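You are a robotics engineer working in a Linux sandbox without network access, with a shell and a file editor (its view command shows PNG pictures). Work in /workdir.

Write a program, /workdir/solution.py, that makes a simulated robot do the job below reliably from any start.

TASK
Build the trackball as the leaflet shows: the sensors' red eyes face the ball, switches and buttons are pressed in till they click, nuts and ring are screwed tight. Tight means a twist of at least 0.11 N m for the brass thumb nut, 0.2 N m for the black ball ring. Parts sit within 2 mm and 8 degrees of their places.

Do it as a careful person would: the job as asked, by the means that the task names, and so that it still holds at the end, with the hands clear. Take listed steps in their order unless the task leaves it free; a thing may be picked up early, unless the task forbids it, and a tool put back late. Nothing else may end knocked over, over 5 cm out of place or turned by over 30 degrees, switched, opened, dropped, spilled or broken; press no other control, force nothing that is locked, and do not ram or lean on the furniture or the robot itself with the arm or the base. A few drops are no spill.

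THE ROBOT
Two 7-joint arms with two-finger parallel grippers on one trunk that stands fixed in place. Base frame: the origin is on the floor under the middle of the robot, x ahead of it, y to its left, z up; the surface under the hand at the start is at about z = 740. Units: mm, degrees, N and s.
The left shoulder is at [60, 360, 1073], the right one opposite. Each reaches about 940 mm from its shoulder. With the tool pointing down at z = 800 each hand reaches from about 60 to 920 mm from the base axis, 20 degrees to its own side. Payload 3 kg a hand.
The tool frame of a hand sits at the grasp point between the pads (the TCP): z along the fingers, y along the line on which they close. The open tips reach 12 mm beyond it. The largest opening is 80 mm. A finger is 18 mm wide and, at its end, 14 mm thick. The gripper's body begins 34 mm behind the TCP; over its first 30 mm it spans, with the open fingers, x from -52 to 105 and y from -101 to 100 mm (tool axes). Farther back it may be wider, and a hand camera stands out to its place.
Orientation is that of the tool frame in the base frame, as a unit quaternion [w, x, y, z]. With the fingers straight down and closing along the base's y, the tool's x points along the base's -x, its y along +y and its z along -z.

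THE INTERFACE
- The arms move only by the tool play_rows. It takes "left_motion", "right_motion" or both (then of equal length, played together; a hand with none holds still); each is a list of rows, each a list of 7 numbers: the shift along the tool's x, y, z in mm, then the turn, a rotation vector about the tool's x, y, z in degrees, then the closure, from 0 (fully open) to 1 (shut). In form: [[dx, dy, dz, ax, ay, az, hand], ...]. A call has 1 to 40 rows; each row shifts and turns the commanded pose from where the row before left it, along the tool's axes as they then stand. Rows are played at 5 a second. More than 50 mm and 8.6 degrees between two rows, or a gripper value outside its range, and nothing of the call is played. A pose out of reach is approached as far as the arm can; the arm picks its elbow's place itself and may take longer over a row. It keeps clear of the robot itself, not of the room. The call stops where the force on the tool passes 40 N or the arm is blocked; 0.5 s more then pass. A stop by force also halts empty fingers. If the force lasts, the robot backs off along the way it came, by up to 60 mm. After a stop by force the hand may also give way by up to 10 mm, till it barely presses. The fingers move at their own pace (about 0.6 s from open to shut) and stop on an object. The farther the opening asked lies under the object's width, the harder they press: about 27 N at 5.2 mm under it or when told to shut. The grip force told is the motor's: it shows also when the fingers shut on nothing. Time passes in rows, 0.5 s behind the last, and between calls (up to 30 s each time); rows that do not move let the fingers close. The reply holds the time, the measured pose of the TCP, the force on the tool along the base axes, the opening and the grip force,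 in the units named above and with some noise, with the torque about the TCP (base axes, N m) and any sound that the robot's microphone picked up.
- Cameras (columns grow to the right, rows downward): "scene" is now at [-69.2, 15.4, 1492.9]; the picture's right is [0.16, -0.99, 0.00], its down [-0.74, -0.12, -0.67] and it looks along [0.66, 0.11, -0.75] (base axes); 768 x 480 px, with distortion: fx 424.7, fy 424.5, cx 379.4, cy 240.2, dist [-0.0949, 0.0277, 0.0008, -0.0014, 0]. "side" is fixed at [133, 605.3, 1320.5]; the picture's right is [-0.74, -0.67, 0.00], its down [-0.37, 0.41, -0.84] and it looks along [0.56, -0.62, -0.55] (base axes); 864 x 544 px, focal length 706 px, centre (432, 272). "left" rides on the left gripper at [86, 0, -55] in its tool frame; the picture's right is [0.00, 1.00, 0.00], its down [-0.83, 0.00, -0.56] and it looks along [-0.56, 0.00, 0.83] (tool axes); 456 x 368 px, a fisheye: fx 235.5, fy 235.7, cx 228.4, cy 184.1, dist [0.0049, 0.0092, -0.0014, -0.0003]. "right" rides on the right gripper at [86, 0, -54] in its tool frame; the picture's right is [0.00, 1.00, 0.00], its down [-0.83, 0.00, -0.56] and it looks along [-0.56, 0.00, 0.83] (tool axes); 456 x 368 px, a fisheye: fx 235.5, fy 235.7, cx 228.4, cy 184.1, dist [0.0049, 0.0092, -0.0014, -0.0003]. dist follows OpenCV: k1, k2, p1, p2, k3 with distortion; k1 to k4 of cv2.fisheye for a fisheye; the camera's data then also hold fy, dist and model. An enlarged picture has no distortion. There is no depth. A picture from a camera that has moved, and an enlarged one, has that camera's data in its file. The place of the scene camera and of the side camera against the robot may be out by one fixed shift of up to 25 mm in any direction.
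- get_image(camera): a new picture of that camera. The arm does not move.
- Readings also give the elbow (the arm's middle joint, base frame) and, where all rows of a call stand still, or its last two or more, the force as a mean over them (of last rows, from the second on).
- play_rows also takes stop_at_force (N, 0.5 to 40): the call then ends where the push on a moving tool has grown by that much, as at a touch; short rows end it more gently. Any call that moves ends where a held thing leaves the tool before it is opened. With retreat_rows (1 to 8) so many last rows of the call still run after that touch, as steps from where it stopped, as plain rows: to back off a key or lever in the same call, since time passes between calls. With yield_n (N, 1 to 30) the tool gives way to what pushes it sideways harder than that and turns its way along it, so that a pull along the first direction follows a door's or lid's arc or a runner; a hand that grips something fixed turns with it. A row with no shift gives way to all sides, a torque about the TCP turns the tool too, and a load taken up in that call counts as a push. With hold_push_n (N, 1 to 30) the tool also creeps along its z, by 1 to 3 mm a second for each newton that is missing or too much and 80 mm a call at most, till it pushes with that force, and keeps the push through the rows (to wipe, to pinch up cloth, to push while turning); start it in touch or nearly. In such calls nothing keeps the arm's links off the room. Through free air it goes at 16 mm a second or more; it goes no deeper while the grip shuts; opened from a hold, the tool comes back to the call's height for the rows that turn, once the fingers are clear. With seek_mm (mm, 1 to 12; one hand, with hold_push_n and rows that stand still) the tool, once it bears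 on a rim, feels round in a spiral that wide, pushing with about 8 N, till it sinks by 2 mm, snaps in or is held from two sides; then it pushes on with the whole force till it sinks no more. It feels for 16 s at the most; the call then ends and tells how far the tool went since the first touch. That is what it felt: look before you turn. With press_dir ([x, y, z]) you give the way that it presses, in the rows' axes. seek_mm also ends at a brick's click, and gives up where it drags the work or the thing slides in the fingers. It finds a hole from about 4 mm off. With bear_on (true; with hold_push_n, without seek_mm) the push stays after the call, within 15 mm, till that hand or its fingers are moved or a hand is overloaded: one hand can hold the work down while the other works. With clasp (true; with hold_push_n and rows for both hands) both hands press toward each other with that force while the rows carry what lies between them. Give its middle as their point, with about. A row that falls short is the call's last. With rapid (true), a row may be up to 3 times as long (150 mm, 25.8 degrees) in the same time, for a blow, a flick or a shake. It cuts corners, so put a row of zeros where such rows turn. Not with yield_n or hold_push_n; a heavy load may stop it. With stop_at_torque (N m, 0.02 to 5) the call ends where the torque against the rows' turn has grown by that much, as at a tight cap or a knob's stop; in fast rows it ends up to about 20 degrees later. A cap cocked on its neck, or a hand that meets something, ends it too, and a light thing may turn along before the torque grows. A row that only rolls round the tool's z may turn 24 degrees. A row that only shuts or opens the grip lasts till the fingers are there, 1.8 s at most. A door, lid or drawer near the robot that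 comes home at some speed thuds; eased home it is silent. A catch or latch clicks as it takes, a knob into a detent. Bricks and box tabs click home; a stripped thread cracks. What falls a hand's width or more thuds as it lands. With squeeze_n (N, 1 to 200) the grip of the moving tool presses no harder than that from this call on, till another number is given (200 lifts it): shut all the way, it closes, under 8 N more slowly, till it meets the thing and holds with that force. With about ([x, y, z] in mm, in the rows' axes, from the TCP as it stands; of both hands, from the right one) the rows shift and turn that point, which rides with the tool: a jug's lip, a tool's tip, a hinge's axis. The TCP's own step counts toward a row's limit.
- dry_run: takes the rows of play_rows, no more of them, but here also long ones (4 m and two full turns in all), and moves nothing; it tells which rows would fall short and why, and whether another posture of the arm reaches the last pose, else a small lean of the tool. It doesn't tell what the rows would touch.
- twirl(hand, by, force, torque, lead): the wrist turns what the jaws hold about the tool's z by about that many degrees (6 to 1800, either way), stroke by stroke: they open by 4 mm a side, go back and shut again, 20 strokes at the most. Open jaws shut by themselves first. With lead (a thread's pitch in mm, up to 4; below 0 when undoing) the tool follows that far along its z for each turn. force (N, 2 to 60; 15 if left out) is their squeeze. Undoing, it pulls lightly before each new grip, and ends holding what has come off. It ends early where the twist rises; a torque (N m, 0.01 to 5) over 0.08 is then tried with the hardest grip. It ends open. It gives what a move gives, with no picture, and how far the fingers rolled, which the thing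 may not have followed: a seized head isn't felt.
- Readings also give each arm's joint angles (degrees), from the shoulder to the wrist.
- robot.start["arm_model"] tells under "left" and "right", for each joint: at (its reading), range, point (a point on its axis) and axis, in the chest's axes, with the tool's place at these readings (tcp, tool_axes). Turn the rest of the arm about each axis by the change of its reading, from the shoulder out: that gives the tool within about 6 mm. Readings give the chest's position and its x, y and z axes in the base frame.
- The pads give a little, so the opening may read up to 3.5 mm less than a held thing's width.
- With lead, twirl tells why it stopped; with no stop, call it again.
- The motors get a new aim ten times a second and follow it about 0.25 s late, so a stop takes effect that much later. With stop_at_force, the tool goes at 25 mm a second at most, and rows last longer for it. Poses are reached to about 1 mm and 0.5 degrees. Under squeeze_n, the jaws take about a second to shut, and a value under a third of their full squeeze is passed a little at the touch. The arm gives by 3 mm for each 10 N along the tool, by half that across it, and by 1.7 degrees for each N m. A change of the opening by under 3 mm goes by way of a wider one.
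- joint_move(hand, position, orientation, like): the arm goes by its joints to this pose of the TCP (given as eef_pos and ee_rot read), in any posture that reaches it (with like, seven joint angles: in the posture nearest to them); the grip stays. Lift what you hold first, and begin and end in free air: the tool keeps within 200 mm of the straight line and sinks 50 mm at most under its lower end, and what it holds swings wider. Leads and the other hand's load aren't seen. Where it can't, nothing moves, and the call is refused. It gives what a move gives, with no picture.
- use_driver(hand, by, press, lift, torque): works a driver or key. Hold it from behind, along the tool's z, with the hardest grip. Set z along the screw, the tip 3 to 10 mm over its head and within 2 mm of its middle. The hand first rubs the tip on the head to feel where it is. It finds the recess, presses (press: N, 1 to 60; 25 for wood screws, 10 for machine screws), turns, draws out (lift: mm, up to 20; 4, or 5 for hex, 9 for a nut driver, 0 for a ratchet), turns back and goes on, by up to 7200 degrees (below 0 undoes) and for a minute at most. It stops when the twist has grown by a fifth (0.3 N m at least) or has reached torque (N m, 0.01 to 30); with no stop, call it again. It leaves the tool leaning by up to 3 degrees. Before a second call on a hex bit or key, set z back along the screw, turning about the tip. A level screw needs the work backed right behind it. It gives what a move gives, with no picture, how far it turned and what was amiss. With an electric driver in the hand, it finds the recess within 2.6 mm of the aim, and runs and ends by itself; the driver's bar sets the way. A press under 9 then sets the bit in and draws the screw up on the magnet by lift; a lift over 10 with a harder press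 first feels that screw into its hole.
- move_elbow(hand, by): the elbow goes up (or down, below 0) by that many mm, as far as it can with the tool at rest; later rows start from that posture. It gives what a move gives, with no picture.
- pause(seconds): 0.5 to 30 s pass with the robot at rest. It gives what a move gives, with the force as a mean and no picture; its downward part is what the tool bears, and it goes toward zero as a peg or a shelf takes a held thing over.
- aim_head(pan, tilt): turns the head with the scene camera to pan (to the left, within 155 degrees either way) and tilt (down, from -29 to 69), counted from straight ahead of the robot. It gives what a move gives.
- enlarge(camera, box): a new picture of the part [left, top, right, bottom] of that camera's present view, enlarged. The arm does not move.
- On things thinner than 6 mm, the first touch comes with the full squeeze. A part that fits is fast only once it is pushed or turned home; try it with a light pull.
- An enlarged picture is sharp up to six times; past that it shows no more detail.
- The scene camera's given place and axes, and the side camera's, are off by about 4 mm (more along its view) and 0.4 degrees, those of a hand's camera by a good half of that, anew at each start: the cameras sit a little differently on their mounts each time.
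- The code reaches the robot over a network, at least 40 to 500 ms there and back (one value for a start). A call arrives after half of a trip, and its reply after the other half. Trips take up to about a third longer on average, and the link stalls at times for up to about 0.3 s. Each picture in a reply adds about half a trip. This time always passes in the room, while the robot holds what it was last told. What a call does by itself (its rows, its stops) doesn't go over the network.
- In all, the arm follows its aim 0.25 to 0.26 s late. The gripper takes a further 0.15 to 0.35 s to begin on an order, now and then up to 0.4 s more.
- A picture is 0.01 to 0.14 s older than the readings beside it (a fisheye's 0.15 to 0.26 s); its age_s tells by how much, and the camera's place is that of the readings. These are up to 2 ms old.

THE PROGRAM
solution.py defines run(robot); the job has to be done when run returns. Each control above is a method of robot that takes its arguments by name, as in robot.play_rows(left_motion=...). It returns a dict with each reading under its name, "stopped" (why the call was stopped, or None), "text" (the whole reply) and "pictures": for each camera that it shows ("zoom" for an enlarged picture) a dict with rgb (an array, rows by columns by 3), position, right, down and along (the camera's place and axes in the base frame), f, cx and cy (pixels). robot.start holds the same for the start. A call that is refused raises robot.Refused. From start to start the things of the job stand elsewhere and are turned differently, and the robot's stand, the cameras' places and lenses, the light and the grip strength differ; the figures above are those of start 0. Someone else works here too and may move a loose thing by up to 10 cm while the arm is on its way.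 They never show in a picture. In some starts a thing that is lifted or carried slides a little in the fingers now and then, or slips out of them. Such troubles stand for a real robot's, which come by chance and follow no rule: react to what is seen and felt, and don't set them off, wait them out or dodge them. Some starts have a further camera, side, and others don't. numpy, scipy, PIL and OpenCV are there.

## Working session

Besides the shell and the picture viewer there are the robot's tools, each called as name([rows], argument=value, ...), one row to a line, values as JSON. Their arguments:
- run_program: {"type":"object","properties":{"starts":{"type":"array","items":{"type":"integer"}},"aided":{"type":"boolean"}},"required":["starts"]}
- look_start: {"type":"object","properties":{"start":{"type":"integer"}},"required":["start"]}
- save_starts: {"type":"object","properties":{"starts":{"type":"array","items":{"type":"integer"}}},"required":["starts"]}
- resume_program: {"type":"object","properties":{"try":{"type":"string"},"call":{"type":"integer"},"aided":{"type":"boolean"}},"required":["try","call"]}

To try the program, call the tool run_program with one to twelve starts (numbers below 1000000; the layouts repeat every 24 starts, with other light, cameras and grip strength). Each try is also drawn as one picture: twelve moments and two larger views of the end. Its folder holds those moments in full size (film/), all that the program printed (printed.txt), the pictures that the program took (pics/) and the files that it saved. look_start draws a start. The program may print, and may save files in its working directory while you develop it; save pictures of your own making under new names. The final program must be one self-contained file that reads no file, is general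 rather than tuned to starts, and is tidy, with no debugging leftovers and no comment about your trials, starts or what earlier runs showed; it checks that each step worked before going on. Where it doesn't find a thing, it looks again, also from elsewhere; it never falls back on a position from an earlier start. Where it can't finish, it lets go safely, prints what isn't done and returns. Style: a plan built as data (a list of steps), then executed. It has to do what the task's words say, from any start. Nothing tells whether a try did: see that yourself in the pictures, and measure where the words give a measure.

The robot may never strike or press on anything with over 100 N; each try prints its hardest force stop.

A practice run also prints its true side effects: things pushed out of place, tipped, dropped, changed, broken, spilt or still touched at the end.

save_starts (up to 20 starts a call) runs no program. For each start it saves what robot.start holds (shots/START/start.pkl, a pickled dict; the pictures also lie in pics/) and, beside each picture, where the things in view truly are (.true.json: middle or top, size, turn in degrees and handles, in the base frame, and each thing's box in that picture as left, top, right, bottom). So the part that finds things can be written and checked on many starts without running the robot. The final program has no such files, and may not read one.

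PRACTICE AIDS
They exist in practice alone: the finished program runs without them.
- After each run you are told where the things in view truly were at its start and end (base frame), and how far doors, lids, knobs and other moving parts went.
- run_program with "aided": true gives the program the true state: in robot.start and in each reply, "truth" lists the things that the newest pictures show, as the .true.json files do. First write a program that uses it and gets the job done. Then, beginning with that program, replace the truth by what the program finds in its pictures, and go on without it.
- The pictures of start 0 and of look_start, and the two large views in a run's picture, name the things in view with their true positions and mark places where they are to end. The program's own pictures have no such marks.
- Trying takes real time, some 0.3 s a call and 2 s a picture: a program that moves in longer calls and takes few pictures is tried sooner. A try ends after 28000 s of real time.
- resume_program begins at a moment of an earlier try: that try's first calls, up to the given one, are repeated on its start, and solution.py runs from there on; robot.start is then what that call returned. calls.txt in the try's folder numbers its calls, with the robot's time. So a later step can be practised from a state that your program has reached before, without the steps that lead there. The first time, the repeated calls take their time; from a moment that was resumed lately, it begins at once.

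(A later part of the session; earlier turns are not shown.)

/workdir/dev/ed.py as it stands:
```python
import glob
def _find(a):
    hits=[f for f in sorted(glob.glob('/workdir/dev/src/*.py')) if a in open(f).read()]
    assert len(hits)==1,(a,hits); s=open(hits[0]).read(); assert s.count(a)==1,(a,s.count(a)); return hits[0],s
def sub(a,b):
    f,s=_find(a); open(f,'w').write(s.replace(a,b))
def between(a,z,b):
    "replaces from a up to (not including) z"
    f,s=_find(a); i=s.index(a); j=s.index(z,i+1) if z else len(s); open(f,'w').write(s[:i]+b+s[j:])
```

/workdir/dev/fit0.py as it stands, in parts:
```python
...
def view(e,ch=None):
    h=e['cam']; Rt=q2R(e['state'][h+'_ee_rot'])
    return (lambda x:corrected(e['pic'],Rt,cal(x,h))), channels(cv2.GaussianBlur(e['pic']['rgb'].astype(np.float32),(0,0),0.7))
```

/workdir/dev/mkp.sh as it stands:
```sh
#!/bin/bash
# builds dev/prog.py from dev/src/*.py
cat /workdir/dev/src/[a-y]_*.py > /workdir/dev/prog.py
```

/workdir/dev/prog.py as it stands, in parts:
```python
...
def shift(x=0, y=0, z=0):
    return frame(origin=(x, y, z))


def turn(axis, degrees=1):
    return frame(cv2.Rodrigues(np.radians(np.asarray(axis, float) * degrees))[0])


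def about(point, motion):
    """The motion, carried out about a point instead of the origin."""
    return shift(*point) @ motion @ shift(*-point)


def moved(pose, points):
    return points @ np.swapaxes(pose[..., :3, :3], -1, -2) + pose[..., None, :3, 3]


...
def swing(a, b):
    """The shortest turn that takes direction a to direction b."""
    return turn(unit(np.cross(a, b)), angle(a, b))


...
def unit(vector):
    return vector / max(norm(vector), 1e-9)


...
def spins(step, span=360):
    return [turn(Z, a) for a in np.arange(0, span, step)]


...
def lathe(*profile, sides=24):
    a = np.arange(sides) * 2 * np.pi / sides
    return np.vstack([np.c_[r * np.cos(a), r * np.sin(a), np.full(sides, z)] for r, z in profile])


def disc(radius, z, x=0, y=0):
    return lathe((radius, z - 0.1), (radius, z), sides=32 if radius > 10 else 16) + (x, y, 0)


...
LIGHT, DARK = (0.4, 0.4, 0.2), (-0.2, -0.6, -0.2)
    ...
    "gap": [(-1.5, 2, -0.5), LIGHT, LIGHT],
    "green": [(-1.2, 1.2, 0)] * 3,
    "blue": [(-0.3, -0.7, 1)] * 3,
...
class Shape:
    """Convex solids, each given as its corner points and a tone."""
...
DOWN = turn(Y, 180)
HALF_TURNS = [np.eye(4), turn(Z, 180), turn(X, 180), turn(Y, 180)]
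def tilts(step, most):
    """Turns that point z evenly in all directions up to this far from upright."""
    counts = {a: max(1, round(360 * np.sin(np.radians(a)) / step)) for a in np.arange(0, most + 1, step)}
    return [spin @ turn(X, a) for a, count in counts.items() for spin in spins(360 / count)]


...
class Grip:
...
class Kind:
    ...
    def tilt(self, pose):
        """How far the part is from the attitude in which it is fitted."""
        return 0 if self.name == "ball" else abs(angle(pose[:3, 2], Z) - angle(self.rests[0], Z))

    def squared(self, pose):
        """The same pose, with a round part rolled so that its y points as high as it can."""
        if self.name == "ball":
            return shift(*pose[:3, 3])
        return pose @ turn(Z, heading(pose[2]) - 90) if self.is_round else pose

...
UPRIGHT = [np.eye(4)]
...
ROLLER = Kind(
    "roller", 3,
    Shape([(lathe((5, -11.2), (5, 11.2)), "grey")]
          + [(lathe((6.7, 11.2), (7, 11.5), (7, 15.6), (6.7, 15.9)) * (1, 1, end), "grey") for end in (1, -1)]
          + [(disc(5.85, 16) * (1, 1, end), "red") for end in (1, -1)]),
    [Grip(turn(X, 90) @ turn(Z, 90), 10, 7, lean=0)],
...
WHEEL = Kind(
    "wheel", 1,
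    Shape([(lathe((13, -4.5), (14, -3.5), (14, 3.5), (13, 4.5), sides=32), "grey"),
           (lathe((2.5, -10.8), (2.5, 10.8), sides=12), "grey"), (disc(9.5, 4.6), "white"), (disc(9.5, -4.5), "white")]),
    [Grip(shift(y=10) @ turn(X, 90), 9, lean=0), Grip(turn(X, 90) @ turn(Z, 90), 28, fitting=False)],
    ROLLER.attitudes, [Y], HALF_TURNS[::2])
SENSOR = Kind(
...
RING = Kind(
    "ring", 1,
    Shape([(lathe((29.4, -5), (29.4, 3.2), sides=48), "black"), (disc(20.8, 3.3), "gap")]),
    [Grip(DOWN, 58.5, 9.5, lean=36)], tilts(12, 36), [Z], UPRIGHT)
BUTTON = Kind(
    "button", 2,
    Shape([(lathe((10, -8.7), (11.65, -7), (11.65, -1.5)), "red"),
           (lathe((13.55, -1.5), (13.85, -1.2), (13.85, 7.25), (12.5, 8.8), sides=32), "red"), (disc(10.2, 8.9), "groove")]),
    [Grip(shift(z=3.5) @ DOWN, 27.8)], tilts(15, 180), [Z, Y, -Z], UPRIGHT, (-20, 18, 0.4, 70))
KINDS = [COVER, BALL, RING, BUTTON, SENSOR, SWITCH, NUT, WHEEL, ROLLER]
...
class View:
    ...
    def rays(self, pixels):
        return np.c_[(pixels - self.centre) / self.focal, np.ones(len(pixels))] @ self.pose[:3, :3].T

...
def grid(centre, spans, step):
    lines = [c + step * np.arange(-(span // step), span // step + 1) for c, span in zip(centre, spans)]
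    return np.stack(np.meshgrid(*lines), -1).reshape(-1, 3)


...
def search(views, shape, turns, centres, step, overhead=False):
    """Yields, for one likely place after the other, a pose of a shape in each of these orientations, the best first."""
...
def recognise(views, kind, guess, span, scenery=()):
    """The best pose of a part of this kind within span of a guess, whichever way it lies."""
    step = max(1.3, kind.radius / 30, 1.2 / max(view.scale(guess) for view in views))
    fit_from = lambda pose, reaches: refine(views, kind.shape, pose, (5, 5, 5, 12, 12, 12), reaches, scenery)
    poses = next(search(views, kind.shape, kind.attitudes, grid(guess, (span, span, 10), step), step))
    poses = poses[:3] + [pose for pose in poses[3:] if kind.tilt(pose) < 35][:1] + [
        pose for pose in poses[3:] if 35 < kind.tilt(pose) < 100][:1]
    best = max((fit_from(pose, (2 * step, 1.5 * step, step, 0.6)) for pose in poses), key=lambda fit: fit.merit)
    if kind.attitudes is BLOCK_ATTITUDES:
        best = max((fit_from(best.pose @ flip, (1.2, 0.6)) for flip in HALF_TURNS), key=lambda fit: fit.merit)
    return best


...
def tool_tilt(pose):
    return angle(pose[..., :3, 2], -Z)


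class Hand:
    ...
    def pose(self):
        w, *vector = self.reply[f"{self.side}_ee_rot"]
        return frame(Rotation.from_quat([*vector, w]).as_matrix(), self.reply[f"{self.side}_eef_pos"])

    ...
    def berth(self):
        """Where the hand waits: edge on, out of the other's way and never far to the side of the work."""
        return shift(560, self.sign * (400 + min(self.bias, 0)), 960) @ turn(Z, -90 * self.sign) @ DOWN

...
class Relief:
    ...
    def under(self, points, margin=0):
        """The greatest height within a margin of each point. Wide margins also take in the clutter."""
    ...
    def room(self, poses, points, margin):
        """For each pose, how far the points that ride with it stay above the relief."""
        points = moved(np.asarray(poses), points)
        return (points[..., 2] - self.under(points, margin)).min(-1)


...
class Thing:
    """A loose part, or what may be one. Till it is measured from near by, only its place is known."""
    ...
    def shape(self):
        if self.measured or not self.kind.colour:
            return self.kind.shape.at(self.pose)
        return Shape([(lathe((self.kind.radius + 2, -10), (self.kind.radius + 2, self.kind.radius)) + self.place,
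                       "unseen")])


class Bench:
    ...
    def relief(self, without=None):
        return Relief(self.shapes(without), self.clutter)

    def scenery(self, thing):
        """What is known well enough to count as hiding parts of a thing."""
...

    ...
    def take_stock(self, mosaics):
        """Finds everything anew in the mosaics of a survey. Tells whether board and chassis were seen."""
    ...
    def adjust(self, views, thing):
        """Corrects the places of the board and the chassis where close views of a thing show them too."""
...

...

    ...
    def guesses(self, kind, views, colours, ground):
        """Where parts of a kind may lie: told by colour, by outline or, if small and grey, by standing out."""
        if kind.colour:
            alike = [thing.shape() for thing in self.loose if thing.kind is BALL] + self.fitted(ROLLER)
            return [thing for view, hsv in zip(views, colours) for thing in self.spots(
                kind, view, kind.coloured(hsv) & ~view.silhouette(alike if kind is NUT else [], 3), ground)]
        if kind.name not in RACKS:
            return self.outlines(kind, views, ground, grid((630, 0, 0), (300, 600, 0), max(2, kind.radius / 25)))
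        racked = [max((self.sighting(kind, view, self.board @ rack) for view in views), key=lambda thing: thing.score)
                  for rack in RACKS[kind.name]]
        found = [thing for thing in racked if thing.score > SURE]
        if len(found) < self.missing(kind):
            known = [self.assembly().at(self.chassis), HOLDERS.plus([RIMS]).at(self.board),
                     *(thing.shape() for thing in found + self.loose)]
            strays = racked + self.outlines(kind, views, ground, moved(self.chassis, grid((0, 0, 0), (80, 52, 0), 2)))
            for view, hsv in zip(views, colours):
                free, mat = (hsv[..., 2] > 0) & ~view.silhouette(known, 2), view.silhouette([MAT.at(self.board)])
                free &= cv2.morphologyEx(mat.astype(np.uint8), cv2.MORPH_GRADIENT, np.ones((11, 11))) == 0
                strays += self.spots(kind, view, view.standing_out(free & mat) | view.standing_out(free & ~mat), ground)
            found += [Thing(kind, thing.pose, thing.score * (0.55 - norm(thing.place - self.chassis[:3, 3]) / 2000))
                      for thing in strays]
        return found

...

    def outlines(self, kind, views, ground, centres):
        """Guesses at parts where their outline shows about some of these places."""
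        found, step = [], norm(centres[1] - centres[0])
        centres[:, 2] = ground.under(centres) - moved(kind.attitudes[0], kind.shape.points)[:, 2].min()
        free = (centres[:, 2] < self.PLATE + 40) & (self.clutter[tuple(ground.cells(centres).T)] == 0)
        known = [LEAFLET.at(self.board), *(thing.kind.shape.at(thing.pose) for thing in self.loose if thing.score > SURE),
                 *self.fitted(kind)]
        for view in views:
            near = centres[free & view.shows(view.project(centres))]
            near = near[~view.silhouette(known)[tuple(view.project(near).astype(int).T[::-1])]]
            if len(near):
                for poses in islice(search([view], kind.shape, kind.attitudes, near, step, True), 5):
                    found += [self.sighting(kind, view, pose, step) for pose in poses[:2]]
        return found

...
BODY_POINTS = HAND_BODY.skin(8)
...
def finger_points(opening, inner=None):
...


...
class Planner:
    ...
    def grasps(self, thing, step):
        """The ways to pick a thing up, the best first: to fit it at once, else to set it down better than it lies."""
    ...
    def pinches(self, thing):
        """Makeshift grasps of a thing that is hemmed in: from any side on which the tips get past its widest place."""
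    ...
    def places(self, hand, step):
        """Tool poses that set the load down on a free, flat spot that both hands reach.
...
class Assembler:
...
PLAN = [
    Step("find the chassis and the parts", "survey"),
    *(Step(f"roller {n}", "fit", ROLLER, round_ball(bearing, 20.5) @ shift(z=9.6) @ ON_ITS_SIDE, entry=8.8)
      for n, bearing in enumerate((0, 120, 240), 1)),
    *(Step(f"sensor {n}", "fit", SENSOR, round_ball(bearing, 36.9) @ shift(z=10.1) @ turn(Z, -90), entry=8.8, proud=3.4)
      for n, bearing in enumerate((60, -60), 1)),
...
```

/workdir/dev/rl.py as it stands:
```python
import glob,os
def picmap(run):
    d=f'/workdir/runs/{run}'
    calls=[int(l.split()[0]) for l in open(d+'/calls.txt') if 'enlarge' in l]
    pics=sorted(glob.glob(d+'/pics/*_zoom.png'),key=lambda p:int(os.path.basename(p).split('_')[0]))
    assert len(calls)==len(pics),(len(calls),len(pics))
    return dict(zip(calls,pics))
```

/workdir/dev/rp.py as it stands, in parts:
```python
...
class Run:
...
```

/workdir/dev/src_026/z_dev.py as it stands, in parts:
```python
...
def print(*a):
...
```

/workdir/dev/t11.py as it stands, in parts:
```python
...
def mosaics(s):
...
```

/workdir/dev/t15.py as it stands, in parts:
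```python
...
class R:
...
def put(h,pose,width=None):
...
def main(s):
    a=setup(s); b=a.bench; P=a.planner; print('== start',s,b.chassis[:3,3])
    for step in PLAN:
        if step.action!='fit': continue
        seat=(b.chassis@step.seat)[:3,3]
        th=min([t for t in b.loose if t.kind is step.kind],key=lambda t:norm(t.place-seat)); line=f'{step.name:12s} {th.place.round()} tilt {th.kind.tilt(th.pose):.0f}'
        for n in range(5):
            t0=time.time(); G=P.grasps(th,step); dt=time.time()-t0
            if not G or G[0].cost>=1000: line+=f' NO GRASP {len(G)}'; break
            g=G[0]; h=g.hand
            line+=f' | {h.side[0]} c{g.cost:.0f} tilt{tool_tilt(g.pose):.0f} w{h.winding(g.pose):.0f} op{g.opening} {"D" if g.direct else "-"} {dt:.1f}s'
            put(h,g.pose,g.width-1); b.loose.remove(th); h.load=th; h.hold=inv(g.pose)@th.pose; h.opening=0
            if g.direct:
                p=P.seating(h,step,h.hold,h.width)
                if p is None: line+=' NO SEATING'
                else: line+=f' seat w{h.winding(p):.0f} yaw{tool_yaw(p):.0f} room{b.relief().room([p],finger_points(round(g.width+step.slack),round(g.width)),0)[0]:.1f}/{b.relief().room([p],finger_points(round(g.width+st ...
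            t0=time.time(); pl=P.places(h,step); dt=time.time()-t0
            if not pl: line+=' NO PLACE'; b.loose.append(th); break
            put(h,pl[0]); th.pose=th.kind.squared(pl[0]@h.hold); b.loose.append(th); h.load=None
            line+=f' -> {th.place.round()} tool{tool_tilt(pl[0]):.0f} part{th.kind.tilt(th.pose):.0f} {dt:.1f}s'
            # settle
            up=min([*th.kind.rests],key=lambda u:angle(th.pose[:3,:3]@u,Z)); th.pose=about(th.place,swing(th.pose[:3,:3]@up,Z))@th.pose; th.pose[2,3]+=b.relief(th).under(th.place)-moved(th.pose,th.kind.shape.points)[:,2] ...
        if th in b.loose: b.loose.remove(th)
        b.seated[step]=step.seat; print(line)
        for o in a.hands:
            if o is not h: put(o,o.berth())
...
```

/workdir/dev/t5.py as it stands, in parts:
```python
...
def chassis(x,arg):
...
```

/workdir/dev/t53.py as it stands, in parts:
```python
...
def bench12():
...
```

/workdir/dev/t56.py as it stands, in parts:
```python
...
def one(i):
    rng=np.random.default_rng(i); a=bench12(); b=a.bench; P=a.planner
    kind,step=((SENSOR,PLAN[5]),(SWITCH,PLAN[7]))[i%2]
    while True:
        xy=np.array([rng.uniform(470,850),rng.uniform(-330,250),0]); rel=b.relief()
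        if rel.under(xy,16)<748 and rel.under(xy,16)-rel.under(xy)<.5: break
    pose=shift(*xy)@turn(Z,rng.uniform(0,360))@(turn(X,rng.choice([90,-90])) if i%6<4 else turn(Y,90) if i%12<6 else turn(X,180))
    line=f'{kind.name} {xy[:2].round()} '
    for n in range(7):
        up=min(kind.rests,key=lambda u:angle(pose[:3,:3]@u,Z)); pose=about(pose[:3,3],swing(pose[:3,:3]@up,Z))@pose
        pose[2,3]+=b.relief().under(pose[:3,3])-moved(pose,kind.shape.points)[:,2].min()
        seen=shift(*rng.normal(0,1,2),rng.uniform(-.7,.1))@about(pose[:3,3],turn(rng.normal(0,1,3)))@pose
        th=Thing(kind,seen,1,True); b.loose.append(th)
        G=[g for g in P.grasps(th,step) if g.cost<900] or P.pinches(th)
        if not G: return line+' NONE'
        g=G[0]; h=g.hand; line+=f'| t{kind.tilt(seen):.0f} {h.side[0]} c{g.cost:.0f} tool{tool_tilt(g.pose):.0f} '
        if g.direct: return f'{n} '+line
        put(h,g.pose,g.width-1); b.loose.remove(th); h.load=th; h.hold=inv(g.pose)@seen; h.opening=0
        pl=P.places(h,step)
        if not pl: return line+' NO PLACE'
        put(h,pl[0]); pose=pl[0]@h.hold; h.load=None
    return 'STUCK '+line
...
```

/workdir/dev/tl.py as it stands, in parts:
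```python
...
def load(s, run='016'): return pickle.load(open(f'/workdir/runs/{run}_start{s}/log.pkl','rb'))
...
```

View /tmp/m.png

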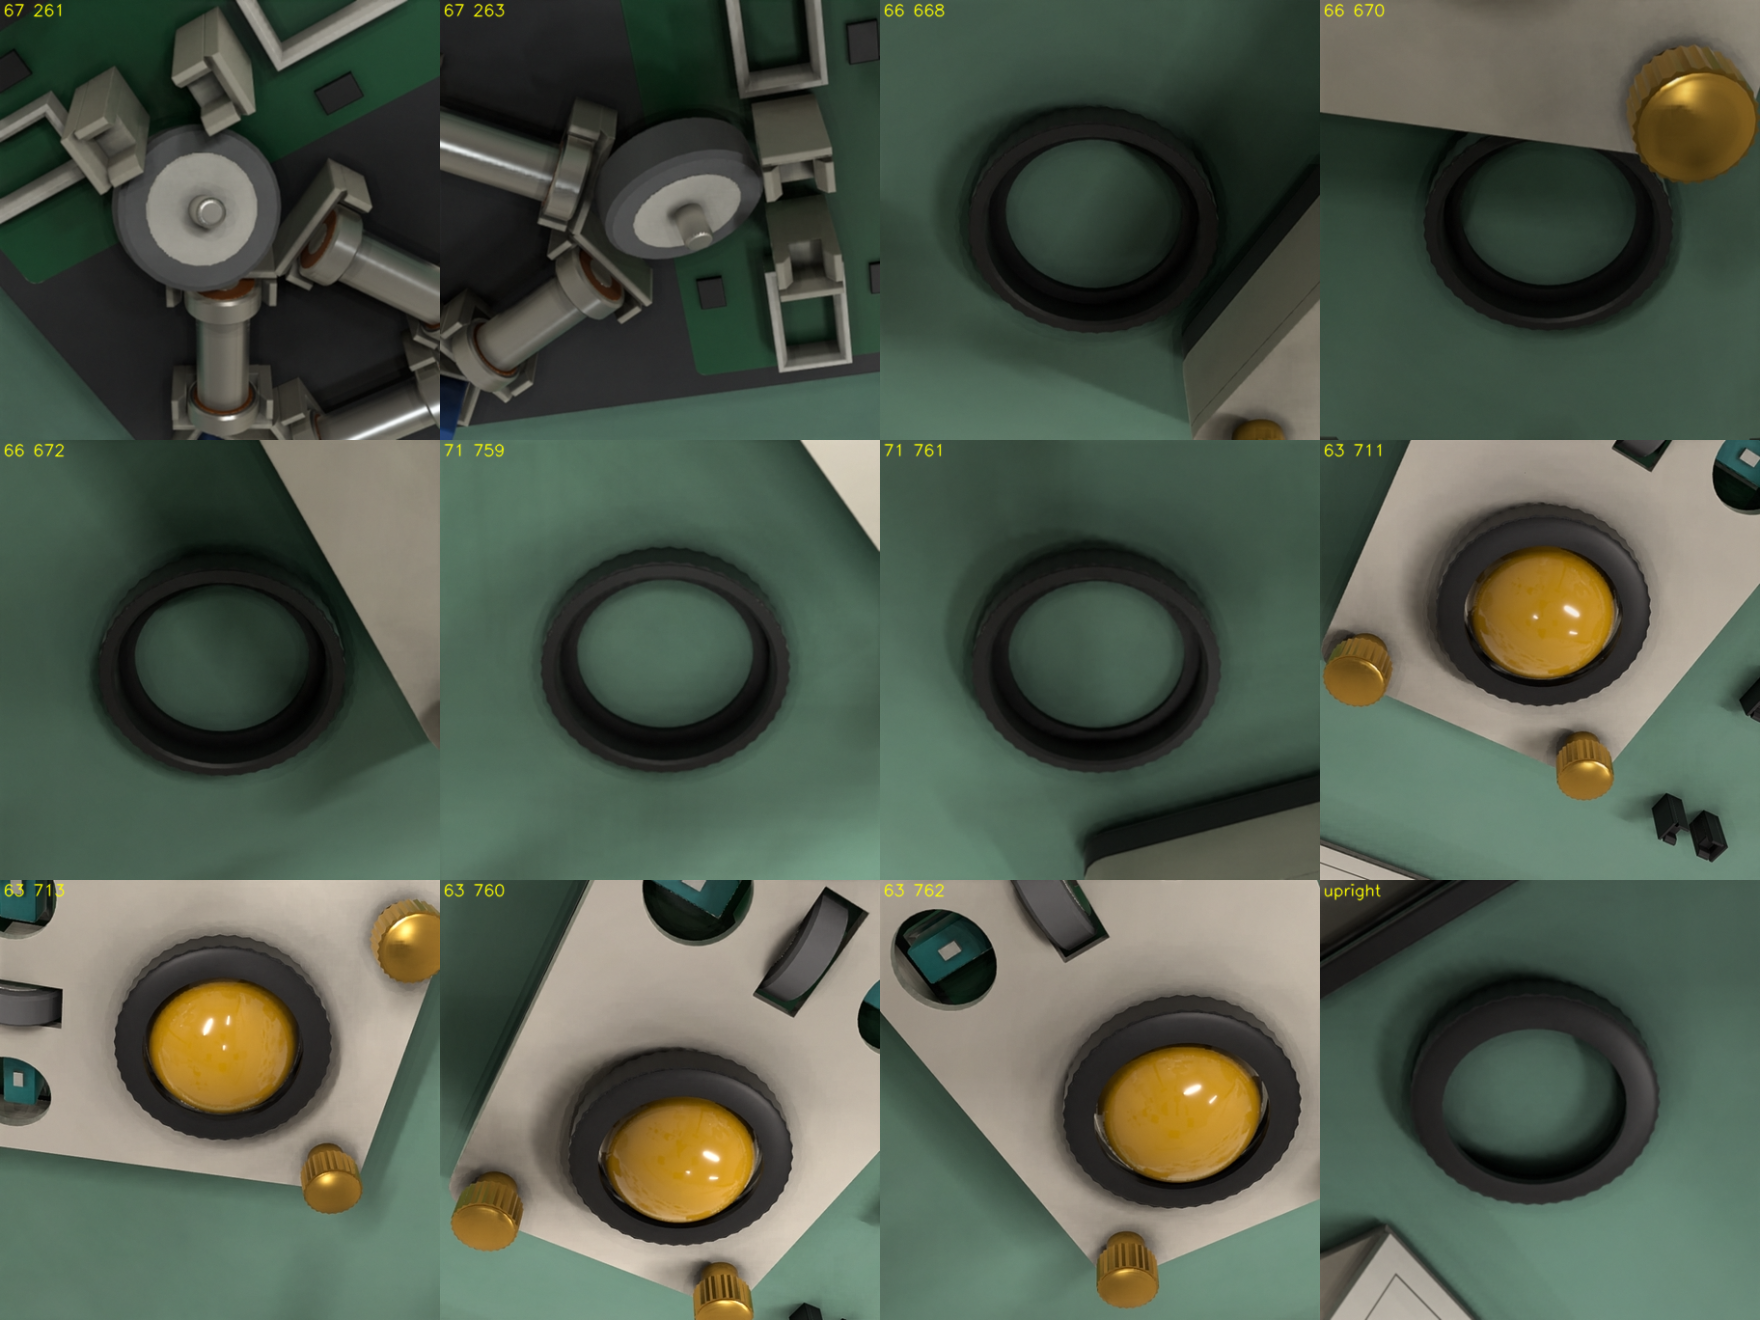

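```bash
cd /workdir/dev; python3 - <<'E'
from ed import *
sub('''    Shape([(lathe((29.4, -5), (29.4, 3.2), sides=48), "black"), (disc(20.8, 3.3), "gap")]),
    [Grip(DOWN, 58.5, 9.5, lean=36)], tilts(12, 36), [Z], UPRIGHT)''','''    Shape([(lathe((29.4, -5), (29.4, 3.2), sides=48), "black"), (disc(20.8, 3.3), "gap"), (disc(25, -5), "bore")]),
    [Grip(DOWN, 58.5, 9.5)], tilts(12, 180), [Z, Y, -Z], UPRIGHT)''')
sub('''    "green": [''','''    "bore": [(-1.5, 2, -0.5), LIGHT, DARK],
    "green": [''')
sub('''    poses = next(search(views, kind.shape, kind.attitudes, grid(guess, (span, span, 10), step), step))''','''    spans = span, span, np.clip(0.8 * kind.radius, 10, 24)
    poses = next(search(views, kind.shape, kind.attitudes, grid(guess, spans, step), step))''')
E
sh mkp.sh; cat > t60.py <<'E'
# rerun logged recognitions of one kind
from rp import *
import glob,re,os
from multiprocessing import Pool
K={k.name:k for k in KINDS}
kind=K[sys.argv[1]]
def one(run):
    r=Run(run); out=[]; guess=None; ch=None; inside=False
    for l in open(f'/workdir/runs/{run}/trace.txt'):
        m=re.match(r'\[(\d+) t\d+\] +recognise %s (\d) q(\S+) \[(.*)\] tilt (\S+)'%kind.name,l)
        if not m: continue
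        n,c,q,p=int(m[1]),int(m[2]),float(m[3]),np.array(m[4].split(),float)
        ns=[k for k in range(n,0,-1) if r.log[k][0]=='enlarge'][:c][::-1]; views=[r.view(k) for k in ns]
        # the point that was looked at
        A=sum(np.eye(3)-np.outer(d,d) for d in [unit(v.rays(v.size[None]/2)[0]) for v in views]); B=sum((np.eye(3)-np.outer(d,d))@v.origin for v in views for d in [unit(v.rays(v.size[None]/2)[0])])
        g=np.linalg.solve(A,B)
        if q<.45 and len(out)>3: continue
        t0=time.time(); f=recognise(views,kind,g,13,[]); 
        T=[(t['centre'],t['tilt']) for t in r.log[n][2].get('truth',[]) if t['name'].split()[-1]==kind.name and norm(t['centre']-f.pose[:3,3])<40]
        out.append(f'{run} {n} {c} guess {g.round()} old q{q:.2f} {p.round(1)} t{m[5]} | new q{f.quality:.2f} {f.pose[:3,3].round(1)} t{kind.tilt(f.pose):.0f} {time.time()-t0:.1f}s {T}')
        if len(out)>5: break
    return out
with Pool(2) as p:
    for o in p.imap(one,sys.argv[2:]):
        if o: print('\n'.join(o),flush=True)
E
timeout 570 python3 t60.py ring $(cd /workdir/runs; ls -d 028_start* 026_start*)
```

```text
026_start12 777 2 guess [ 807. -266.  750.] old q0.82 [ 810.5 -265.6  752. ] t1 | new q0.83 [ 810.6 -265.6  751.9] t1 1.2s []
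026_start13 564 2 guess [ 762. -132.  750.] old q0.83 [ 761.6 -130.9  752.9] t1 | new q0.82 [ 761.6 -130.9  753. ] t1 1.4s []
026_start14 646 2 guess [ 821. -255.  751.] old q0.82 [ 821.2 -256.7  752.7] t1 | new q0.80 [ 821.2 -256.7  752.7] t1 1.2s []
026_start15 608 2 guess [ 775. -125.  749.] old q0.86 [ 772.5 -120.5  752.4] t1 | new q0.86 [ 772.5 -120.5  752.4] t1 1.4s []
026_start16 594 2 guess [ 763. -165.  750.] old q0.82 [ 760.4 -165.9  752.7] t1 | new q0.83 [ 760.4 -165.9  752.7] t1 1.4s []
026_start17 626 2 guess [ 745. -260.  749.] old q0.83 [ 746.3 -258.7  752.2] t1 | new q0.83 [ 746.3 -258.7  752.2] t1 1.3s []
026_start18 520 2 guess [735. -34. 751.] old q0.83 [733.  -32.1 752.4] t1 | new q0.84 [733.  -32.1 752.4] t1 1.4s []
026_start19 522 2 guess [ 759. -286.  749.] old q0.83 [ 759.3 -284.   752.6] t1 | new q0.82 [ 759.3 -284.   752.7] t1 1.4s []
026_start19 543 2 guess [ 728. -207.  749.] old q0.83 [ 727.3 -207.5  752.1] t1 | new q0.84 [ 727.3 -207.5  752.1] t1 1.3s []
026_start20 553 2 guess [ 680. -123.  750.] old q0.84 [ 681.6 -118.8  752.3] t1 | new q0.81 [ 681.6 -118.8  752.3] t1 1.3s []
026_start21 537 2 guess [ 829. -244.  750.] old q0.82 [ 828.6 -243.9  752.7] t1 | new q0.82 [ 828.6 -244.   752.6] t0 1.2s []
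026_start22 597 2 guess [ 760. -268.  748.] old q0.84 [ 760.  -266.5  752.3] t1 | new q0.85 [ 760.  -266.5  752.3] t1 1.0s []
026_start23 567 2 guess [ 809. -215.  750.] old q0.81 [ 810.3 -215.9  752.5] t1 | new q0.81 [ 810.3 -215.9  752.5] t1 1.2s []
028_start60 934 2 guess [ 809. -266.  750.] old q0.83 [ 810.4 -265.6  752.6] t1 | new q0.82 [ 810.4 -265.6  752.6] t1 1.1s [([810.0, -266.0, 752.0], 0)]
028_start60 966 2 guess [ 796. -238.  749.] old q0.83 [ 794.9 -238.7  752.8] t1 | new q0.84 [ 794.9 -238.7  752.8] t1 1.1s [([795.0, -239.0, 752.0], 0)]
028_start61 598 2 guess [ 763. -130.  749.] old q0.82 [ 761.4 -131.   752.3] t1 | new q0.81 [ 761.3 -131.   752.4] t1 1.3s [([761.0, -131.0, 752.0], 0)]
028_start62 703 2 guess [ 819. -258.  748.] old q0.83 [ 821.2 -257.3  751.6] t1 | new q0.83 [ 821.2 -257.3  751.6] t1 1.3s [([821.0, -257.0, 752.0], 0)]
028_start62 733 2 guess [ 785. -181.  749.] old q0.84 [ 783.4 -180.2  752.1] t1 | new q0.85 [ 783.4 -180.2  752.2] t1 1.3s [([784.0, -180.0, 752.0], 0)]
028_start63 684 2 guess [ 775. -122.  749.] old q0.84 [ 772.4 -119.9  752. ] t1 | new q0.83 [ 772.4 -119.9  752.1] t1 1.3s [([772.0, -120.0, 752.0], 0)]
028_start63 713 2 guess [709.  20. 819.] old q0.31 [708.4  25.2 812.4] t26 | new q0.56 [709.5  20.1 795.4] t8 1.3s [([709.0, 21.0, 792.0], 0)]
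028_start63 718 2 guess [905. 385. 743.] old q0.25 [892.8 393.9 740.4] t36 | new q0.20 [910.4 397.2 727.7] t31 1.3s []
028_start63 722 2 guess [701. 222. 759.] old q0.18 [701.6 226.5 752.1] t36 | new q0.21 [705.5 220.3 734.9] t83 1.3s []
028_start63 762 3 guess [694.   7. 796.] old q0.62 [708.8  20.7 793.2] t3 | new q0.47 [707.7  20.4 795.2] t3 2.0s [([709.0, 21.0, 792.0], 0)]
028_start64 674 2 guess [ 760. -169.  750.] old q0.81 [ 760.6 -166.   752.3] t1 | new q0.82 [ 760.6 -166.   752.4] t1 1.0s [([760.0, -166.0, 752.0], 0)]
028_start64 704 2 guess [ 735. -124.  751.] old q0.84 [ 734.3 -121.1  752.4] t1 | new q0.82 [ 734.4 -121.1  752.5] t1 1.2s [([735.0, -121.0, 752.0], 0)]
028_start65 824 2 guess [ 745. -258.  749.] old q0.82 [ 746.5 -259.   752.4] t1 | new q0.80 [ 746.5 -258.9  752.6] t1 1.1s [([746.0, -259.0, 752.0], 0)]
028_start65 857 2 guess [ 738. -237.  749.] old q0.83 [ 737.4 -238.2  752.6] t1 | new q0.83 [ 737.4 -238.2  752.5] t1 1.1s [([738.0, -238.0, 752.0], 0)]
028_start66 639 2 guess [730. -35. 750.] old q0.78 [733.2 -32.1 751.8] t1 | new q0.78 [733.2 -32.1 751.8] t1 1.3s [([733.0, -32.0, 752.0], 0)]
028_start66 670 2 guess [683.  33. 750.] old q0.52 [685.5  30.7 752.9] t5 | new q0.65 [685.1  32.7 751.2] t179 1.3s [([685.0, 32.0, 752.0], 180)]
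028_start66 672 3 guess [683.  33. 750.] old q0.50 [684.1  32.5 747.5] t4 | new q0.69 [684.9  32.6 751.2] t178 1.3s [([685.0, 32.0, 752.0], 180)]
028_start66 689 2 guess [683.  32. 750.] old q0.51 [684.5  33.3 747.4] t4 | new q0.65 [685.2  32.4 751. ] t179 0.9s [([685.0, 32.0, 752.0], 180)]
028_start66 691 3 guess [683.  32. 750.] old q0.52 [684.8  33.3 747.5] t4 | new q0.73 [685.   32.5 751.2] t178 1.9s [([685.0, 32.0, 752.0], 180)]
028_start66 731 2 guess [685.  28. 750.] old q0.49 [686.2  31.7 748.8] t4 | new q0.74 [685.   32.  751.3] t179 1.1s [([685.0, 32.0, 752.0], 180)]
028_start68 733 2 guess [ 682. -120.  750.] old q0.85 [ 680.9 -118.7  752.3] t1 | new q0.86 [ 680.9 -118.8  752.3] t1 1.4s [([681.0, -119.0, 752.0], 0)]
028_start69 813 2 guess [ 827. -246.  749.] old q0.83 [ 828.6 -243.9  752.2] t1 | new q0.83 [ 828.6 -243.9  752.2] t1 1.3s [([829.0, -244.0, 752.0], 0)]
028_start69 844 2 guess [ 759. -117.  748.] old q0.80 [ 758.8 -116.4  752.4] t1 | new q0.81 [ 758.8 -116.4  752.4] t1 1.3s [([759.0, -116.0, 752.0], 0)]
028_start71 730 2 guess [ 809. -217.  751.] old q0.83 [ 810.5 -215.7  752.4] t1 | new q0.83 [ 810.5 -215.7  752.4] t1 1.3s [([810.0, -216.0, 752.0], 0)]
028_start71 761 2 guess [ 733. -136.  750.] old q0.54 [ 735.4 -135.7  749.2] t12 | new q0.82 [ 734.8 -135.2  752. ] t180 1.3s [([735.0, -135.0, 752.0], 180)]
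028_start71 763 3 guess [ 733. -135.  750.] old q0.51 [ 734.9 -135.7  749.4] t12 | new q0.80 [ 734.5 -135.1  751.8] t180 1.8s [([735.0, -135.0, 752.0], 180)]
028_start71 781 2 guess [ 733. -137.  750.] old q0.54 [ 735.2 -135.6  749. ] t12 | new q0.80 [ 734.6 -135.   751.5] t180 1.1s [([735.0, -135.0, 752.0], 180)]
028_start71 783 3 guess [ 733. -137.  750.] old q0.50 [ 735.3 -136.1  747.6] t4 | new q0.80 [ 734.5 -135.3  751.6] t180 1.4s [([735.0, -135.0, 752.0], 180)]
028_start71 804 2 guess [ 734. -138.  751.] old q0.52 [ 735.9 -135.1  747.6] t13 | new q0.81 [ 734.3 -135.1  751.5] t180 1.1s [([735.0, -135.0, 752.0], 180)]
```

```bash
cd /workdir/dev; python3 - <<'E'
from ed import *
sub('''    [Grip(DOWN, 58.5, 9.5)], tilts(12, 180)''','''    [Grip(DOWN, 58.5, 9.5), Grip(shift(z=7) @ DOWN, 58.5, 2.5, fitting=False, cost=30)],
    tilts(12, 180)''')
sub('''            return self.outlines(kind, views, ground, grid((630, 0, 0), (300, 600, 0), max(2, kind.radius / 25)))
''','''            table = grid((630, 0, 0), (300, 600, 0), max(2, kind.radius / 25))
            return self.outlines(kind, [a for a in kind.attitudes if kind.tilt(a) < 40], views, ground, table)
''')
sub('''            strays = racked + self.outlines(kind, views, ground, moved(self.chassis, grid((0, 0, 0), (80, 52, 0), 2)))
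''','''            plate = moved(self.chassis, grid((0, 0, 0), (80, 52, 0), 2))
            strays = racked + self.outlines(kind, kind.attitudes, views, ground, plate)
''')
sub('def outlines(self, kind, views, ground, centres):','def outlines(self, kind, attitudes, views, ground, centres):')
sub('ground.under(centres) - moved(kind.attitudes[0], kind.shape.points)','ground.under(centres) - moved(attitudes[0], kind.shape.points)')
sub('search([view], kind.shape, kind.attitudes, near, step, True)','search([view], kind.shape, attitudes, near, step, True)')
sub('''Grip(turn(X, 90) @ turn(Z, 90), 28, fitting=False)],
    ROLLER.attitudes, [Y], HALF_TURNS[::2])''','''Grip(turn(X, 90) @ turn(Z, 90), 28, fitting=False),
     *(Grip(end @ shift(z=8) @ DOWN, 5, 9, fitting=False, lean=0, cost=60) for end in HALF_TURNS[::2])],
    ROLLER.attitudes, [Y, Z, -Z], HALF_TURNS[::2])''')
E
sh mkp.sh
cat > t61.py <<'E'
from t53 import *
from multiprocessing import Pool
def one(i):
    rng=np.random.default_rng(i); a=bench12(); b=a.bench; P=a.planner
    step=[s for s in PLAN if s.kind is RING][0]; kind=RING
    for s in PLAN[1:PLAN.index(step)]:
        if s.kind: b.seated[s]=s.seat
    b.loose=[t for t in b.loose if t.kind is BUTTON]
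    while True:
        xy=b.chassis[:3,3]*(1,1,0)+(rng.uniform(-140,140),rng.uniform(-140,140),0); rel=b.relief()
        if rel.under(xy,31)<748 and rel.under(xy,31)-rel.under(xy)<.5: break
    pose=shift(*xy)@turn(Z,rng.uniform(0,360))@turn(X,180)
    line=f'{kind.name} {xy[:2].round()} '
    for n in range(7):
        t=kind.tilt(pose); 
        if 82<t<98: pose=about(pose[:3,3],swing(pose[:3,2],pose[:3,2]*(1,1,0)))@pose
        else: pose=about(pose[:3,3],swing(pose[:3,2],Z*np.sign(90-t)))@pose
        pose[2,3]+=b.relief().under(pose[:3,3])-moved(pose,kind.shape.points)[:,2].min()
        seen=kind.squared(shift(*rng.normal(0,1,2),rng.uniform(-.7,.3))@about(pose[:3,3],turn(rng.normal(0,1,3)))@pose)
        th=Thing(kind,seen,1,True); b.loose.append(th); t0=time.time()
        G=[g for g in P.grasps(th,step) if g.cost<900]; dt=time.time()-t0; G=G or P.pinches(th)
        if not G: return line+' NONE'
        g=G[0]; h=g.hand; line+=f'| t{kind.tilt(seen):.0f} {h.side[0]} c{g.cost:.0f} tool{tool_tilt(g.pose):.0f} hold{(inv(g.pose)@seen)[[0,2],3].round()} {dt:.1f}s '
        if g.direct: return f'{n} '+line
        put(h,g.pose,g.width-1); b.loose.remove(th); h.load=th; h.hold=inv(g.pose)@seen; h.opening=0; t0=time.time()
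        pl=P.places(h,step)
        if not pl: return line+' NO PLACE'
        put(h,pl[0]); pose=pl[0]@h.hold; h.load=None; line+=f'-> t{kind.tilt(pose):.0f} tool{tool_tilt(pl[0]):.0f} {time.time()-t0:.0f}s '
    return 'STUCK '+line
with Pool(2) as p:
    for o in p.imap(one,range(int(sys.argv[1]))): print(o,flush=True)
E
timeout 400 python3 t61.py 10
cat > t62.py <<'E'
from rp import *
from t15 import R, put
r=Run('028_start67'); R.start=pickle.load(open('/workdir/shots/19/start.pkl','rb'))
a=Assembler(R); b=a.bench; b.take_stock(r.mosaics(12))
for s in PLAN[1:6]: b.seated[s]=s.seat
b.take_stock(r.mosaics(250)); b.loose=[t for t in b.loose if t.kind is not WHEEL]
for h in a.hands: h.bias=h.sign*b.chassis[1,3]; h.aim=h.berth(); h.opening=60
views=[r.view(261),r.view(263)]; th=Thing(WHEEL,shift(618,-84,770)); b.loose.append(th)
f=recognise(views,WHEEL,th.place,13,b.scenery(th)); th.pose=WHEEL.squared(f.pose); th.measured=True; b.adjust(views,th)
print(f.quality,(inv(b.chassis)@th.pose).round(2))
print([(round(g.cost),g.width,g.opening,round(tool_tilt(g.pose))) for g in a.planner.grasps(th,PLAN[6])][:10])
rel=b.relief(th)
for g in WHEEL.grips[2:]:
    for sp in spins(15,180):
        p=th.pose@sp@g.pose@shift(z=-9)
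        if tool_tilt(p)<53: print('tilt %.0f yz %.2f'%(tool_tilt(p),p[2,1]),[round(float(rel.room(p,finger_points(11,4),m)),1) for m in (0,1)],round(float(rel.room(p,BODY_POINTS,4)),1))
E
python3 t62.py
```

```text
3 ring [ 770. -218.] | t179 r c289 tool30 hold[ 4. 10.] 2.9s -> t98 tool51 37s | t179 l c384 tool47 hold[-6.  9.] 2.6s -> t90 tool42 37s | t90 l c159 tool48 hold[0. 3.] 1.6s -> t12 tool30 3s | t0 l c0 tool0 hold[ 0. 10.] 2.2s 
2 ring [ 696. -212.] | t179 r c388 tool48 hold[-7.  9.] 3.2s -> t90 tool42 36s | t90 r c161 tool48 hold[-0.  3.] 1.8s -> t12 tool30 4s | t0 r c2 tool0 hold[ 0. 10.] 2.9s 
2 ring [ 770. -194.] | t179 r c295 tool30 hold[8. 9.] 2.4s -> t98 tool52 32s | t90 r c163 tool48 hold[0. 3.] 1.4s -> t12 tool30 4s | t1 r c2 tool1 hold[-0. 10.] 2.5s 
2 ring [ 676. -175.] | t179 r c395 tool47 hold[-6.  9.] 2.1s -> t90 tool42 33s | t91 r c161 tool50 hold[-0.  3.] 1.1s -> t12 tool30 3s | t1 r c0 tool1 hold[0. 9.] 1.8s 
3 ring [806. -76.] | t179 r c428 tool0 hold[16. 13.] 1.7s -> t180 tool1 51s | t179 r c391 tool47 hold[-6.  9.] 2.7s -> t90 tool42 37s | t91 r c160 tool49 hold[-0.  3.] 1.3s -> t12 tool30 3s | t2 r c2 tool2 hold[-0. 10.] 2.1s 
2 ring [ 656. -207.] | t178 r c293 tool30 hold[8. 9.] 1.7s -> t98 tool52 31s | t89 r c163 tool47 hold[-0.  3.] 1.6s -> t12 tool30 3s | t1 r c2 tool1 hold[ 0. 10.] 2.6s 
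3 ring [819. -42.] | t179 r c406 tool15 hold[-8.  9.] 2.5s -> t180 tool15 49s | t179 l c385 tool47 hold[-6.  9.] 1.9s -> t90 tool42 27s | t90 l c160 tool48 hold[-0.  3.] 1.7s -> t12 tool30 3s | t1 l c0 tool1 hold[-0. 10.] 1.8s 
2 ring [821.   3.] | t179 l c298 tool30 hold[8. 9.] 1.8s -> t98 tool52 27s | t90 l c158 tool42 hold[-5.  8.] 1.5s -> t0 tool48 4s | t1 l c1 tool1 hold[-0. 10.] 2.8s 
2 ring [ 594. -165.] | t179 r c372 tool35 hold[5. 9.] 2.4s -> t94 tool50 27s | t90 r c165 tool50 hold[0. 3.] 1.1s -> t12 tool30 2s | t2 r c2 tool2 hold[ 0. 10.] 1.6s 
3 ring [ 678. -201.] | t178 r c440 tool2 hold[-0. 10.] 1.6s -> t180 tool0 37s | t177 l c396 tool45 hold[-6.  9.] 1.5s -> t90 tool42 23s | t91 l c160 tool49 hold[0. 3.] 1.1s -> t12 tool30 3s | t2 r c1 tool2 hold[ 0. 10.] 1.8s 
0.8851063829787233 [[ -0.87   0.43  -0.24 -14.31]
 [ -0.5   -0.76   0.42  -4.78]
 [  0.     0.48   0.88  10.38]
 [  0.     0.     0.     1.  ]]
[(391, 5, 21, 29), (391, 5, 21, 29), (391, 5, 21, 29), (391, 5, 21, 29)]
tilt 29 yz 0.48 [-14.7, -14.7] 8.9
tilt 29 yz 0.47 [-14.2, -14.5] 18.2
tilt 29 yz 0.42 [-14.7, -14.7] 20.3
tilt 29 yz 0.34 [-13.6, -13.6] 18.3
tilt 29 yz 0.24 [-10.4, -10.4] 18.7
tilt 29 yz 0.12 [-8.2, -9.3] 19.2
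tilt 29 yz -0.00 [-7.8, -7.8] 18.6
tilt 29 yz -0.12 [-5.8, -5.8] 18.2
tilt 29 yz -0.24 [-3.7, -3.7] 20.9
tilt 29 yz -0.34 [-1.4, -1.8] 15.0
tilt 29 yz -0.42 [5.2, 3.4] 14.6
tilt 29 yz -0.47 [-12.4, -12.4] 7.6
```

```bash
cd /workdir; ls dev/src; wc -l dev/prog.py; cat dev/src/z_drop.txt; cat dev/mkdrop.sh; cat dev/mkd.sh; cat dev/mkp.sh; ls runs | tail -15
```

```text
a_geom.py
b_models.py
c_vision.py
d_hand.py
e_bench.py
f_planner.py
g_assembler.py
h_plan.py
z_dev.py
z_drop.txt
1833 dev/prog.py

# ---- practice only: let parts fall in transit, and fill in from the truth what a survey misses
CHANCE = dict(roller=.2, wheel=.3, sensor=.35, switch=.35, cover=.2, nut=.15, ball=.2, ring=.25, button=.2)
FILL = False
SEED = 2
DROPPED = set()
_insert = Assembler.insert
def _drop(self, hand, step):
    rng = np.random.default_rng([int(abs(hand.robot.start['left_eef_pos'][0]) * 10), PLAN.index(step), SEED])
    if step not in DROPPED and rng.random() < CHANCE[step.kind.name]:
        DROPPED.add(step)
        seating = self.planner.seating(hand, step, hand.hold, hand.width)
        self.make_room(hand)
        goals = self.planner.route(hand, shift(z=step.entry + 34) @ seating @ shift(y=2.5 * hand.hold[1, 3]))
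        speed = rng.choice([40, 16])
        poses = [p for a, b in zip([hand.aim, *goals], goals) for p in hand.path(a, b, speed)]
        k = int(rng.integers(len(poses))); poses = (poses + poses[-1:] * 3)[:k + 3]; rows = hand.rows(poses)
        for r in rows[k:]: r[6] = float(1 - (hand.width + 8) / 80)
        hand.play(rows, poses[-1]); hand.set_fingers(0); hand.robot.pause(seconds=2)
        note('DROP', step.kind.name, 'speed', speed, 'row', k, 'at', (poses[k] @ hand.hold)[:3, 3])
        if not step.kind.colour: hand.look(np.array([*poses[k][:2, 3], 750]), 150)
        raise Setback('injected drop')
    DROPPED.add(step)
    return _insert(self, hand, step)
Assembler.insert = _drop
def _fill(r, b, m):
    if not r: return
    T = {}
    for name, k, rep in [e for e in REC[0].log if e[0] == 'enlarge'][-8:]:
        for t in rep.get('truth', []): T[t['name'], tuple(round(c / 4) for c in t['centre'])] = t
    for kind in KINDS:
        seats = [b.seat(s)[:3, 3] for s in b.seated if s.kind is kind]
        true = [t for t in T.values() if t['name'].split()[-1] == kind.name and t['centre'][0] < 920 and (kind is not BALL or 'yellow' in t['name'])
                and all(norm((t['centre'] - s)[:2]) > 5 for s in seats)]
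        near = lambda th, t: norm((th.place - t['centre'])[:2]) < 13
        for t in true:
            if not any(near(th, t) for th in b.loose if th.kind is kind):
                note('MISS', kind.name, t['centre'], 'tilt', t['tilt'])
                wrong = [th for th in b.loose if th.kind is kind and not any(near(th, u) for u in true)]
                if FILL:
                    if wrong: b.loose.remove(wrong[-1])
                    b.loose.append(Thing(kind, shift(*t['centre']) @ shift(z=11 * (kind is COVER)) @ kind.attitudes[0], 0.6))
            elif any(s.kind is kind for s in DROPPED if s not in b.seated): note('seen', kind.name, t['centre'], 'tilt', t['tilt'])
spy(Bench, 'take_stock', _fill)
#!/bin/bash
bash /workdir/dev/mkp.sh; cat /workdir/dev/prog.py /workdir/dev/src/z_dev.py /workdir/dev/src/z_drop.txt > /workdir/solution.py; cd /workdir; python3 -c "import solution"
#!/bin/bash
# dev build: program + hook -> solution.py
bash /workdir/dev/mkp.sh; cat /workdir/dev/prog.py /workdir/dev/src/z_dev.py > /workdir/solution.py; cd /workdir; python3 -c "import solution"
#!/bin/bash
# builds dev/prog.py from dev/src/*.py
cat /workdir/dev/src/[a-y]_*.py > /workdir/dev/prog.py
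026_start21
026_start22
026_start23
028_start60
028_start61
028_start62
028_start63
028_start64
028_start65
028_start66
028_start67
028_start68
028_start69
028_start70
028_start71
```

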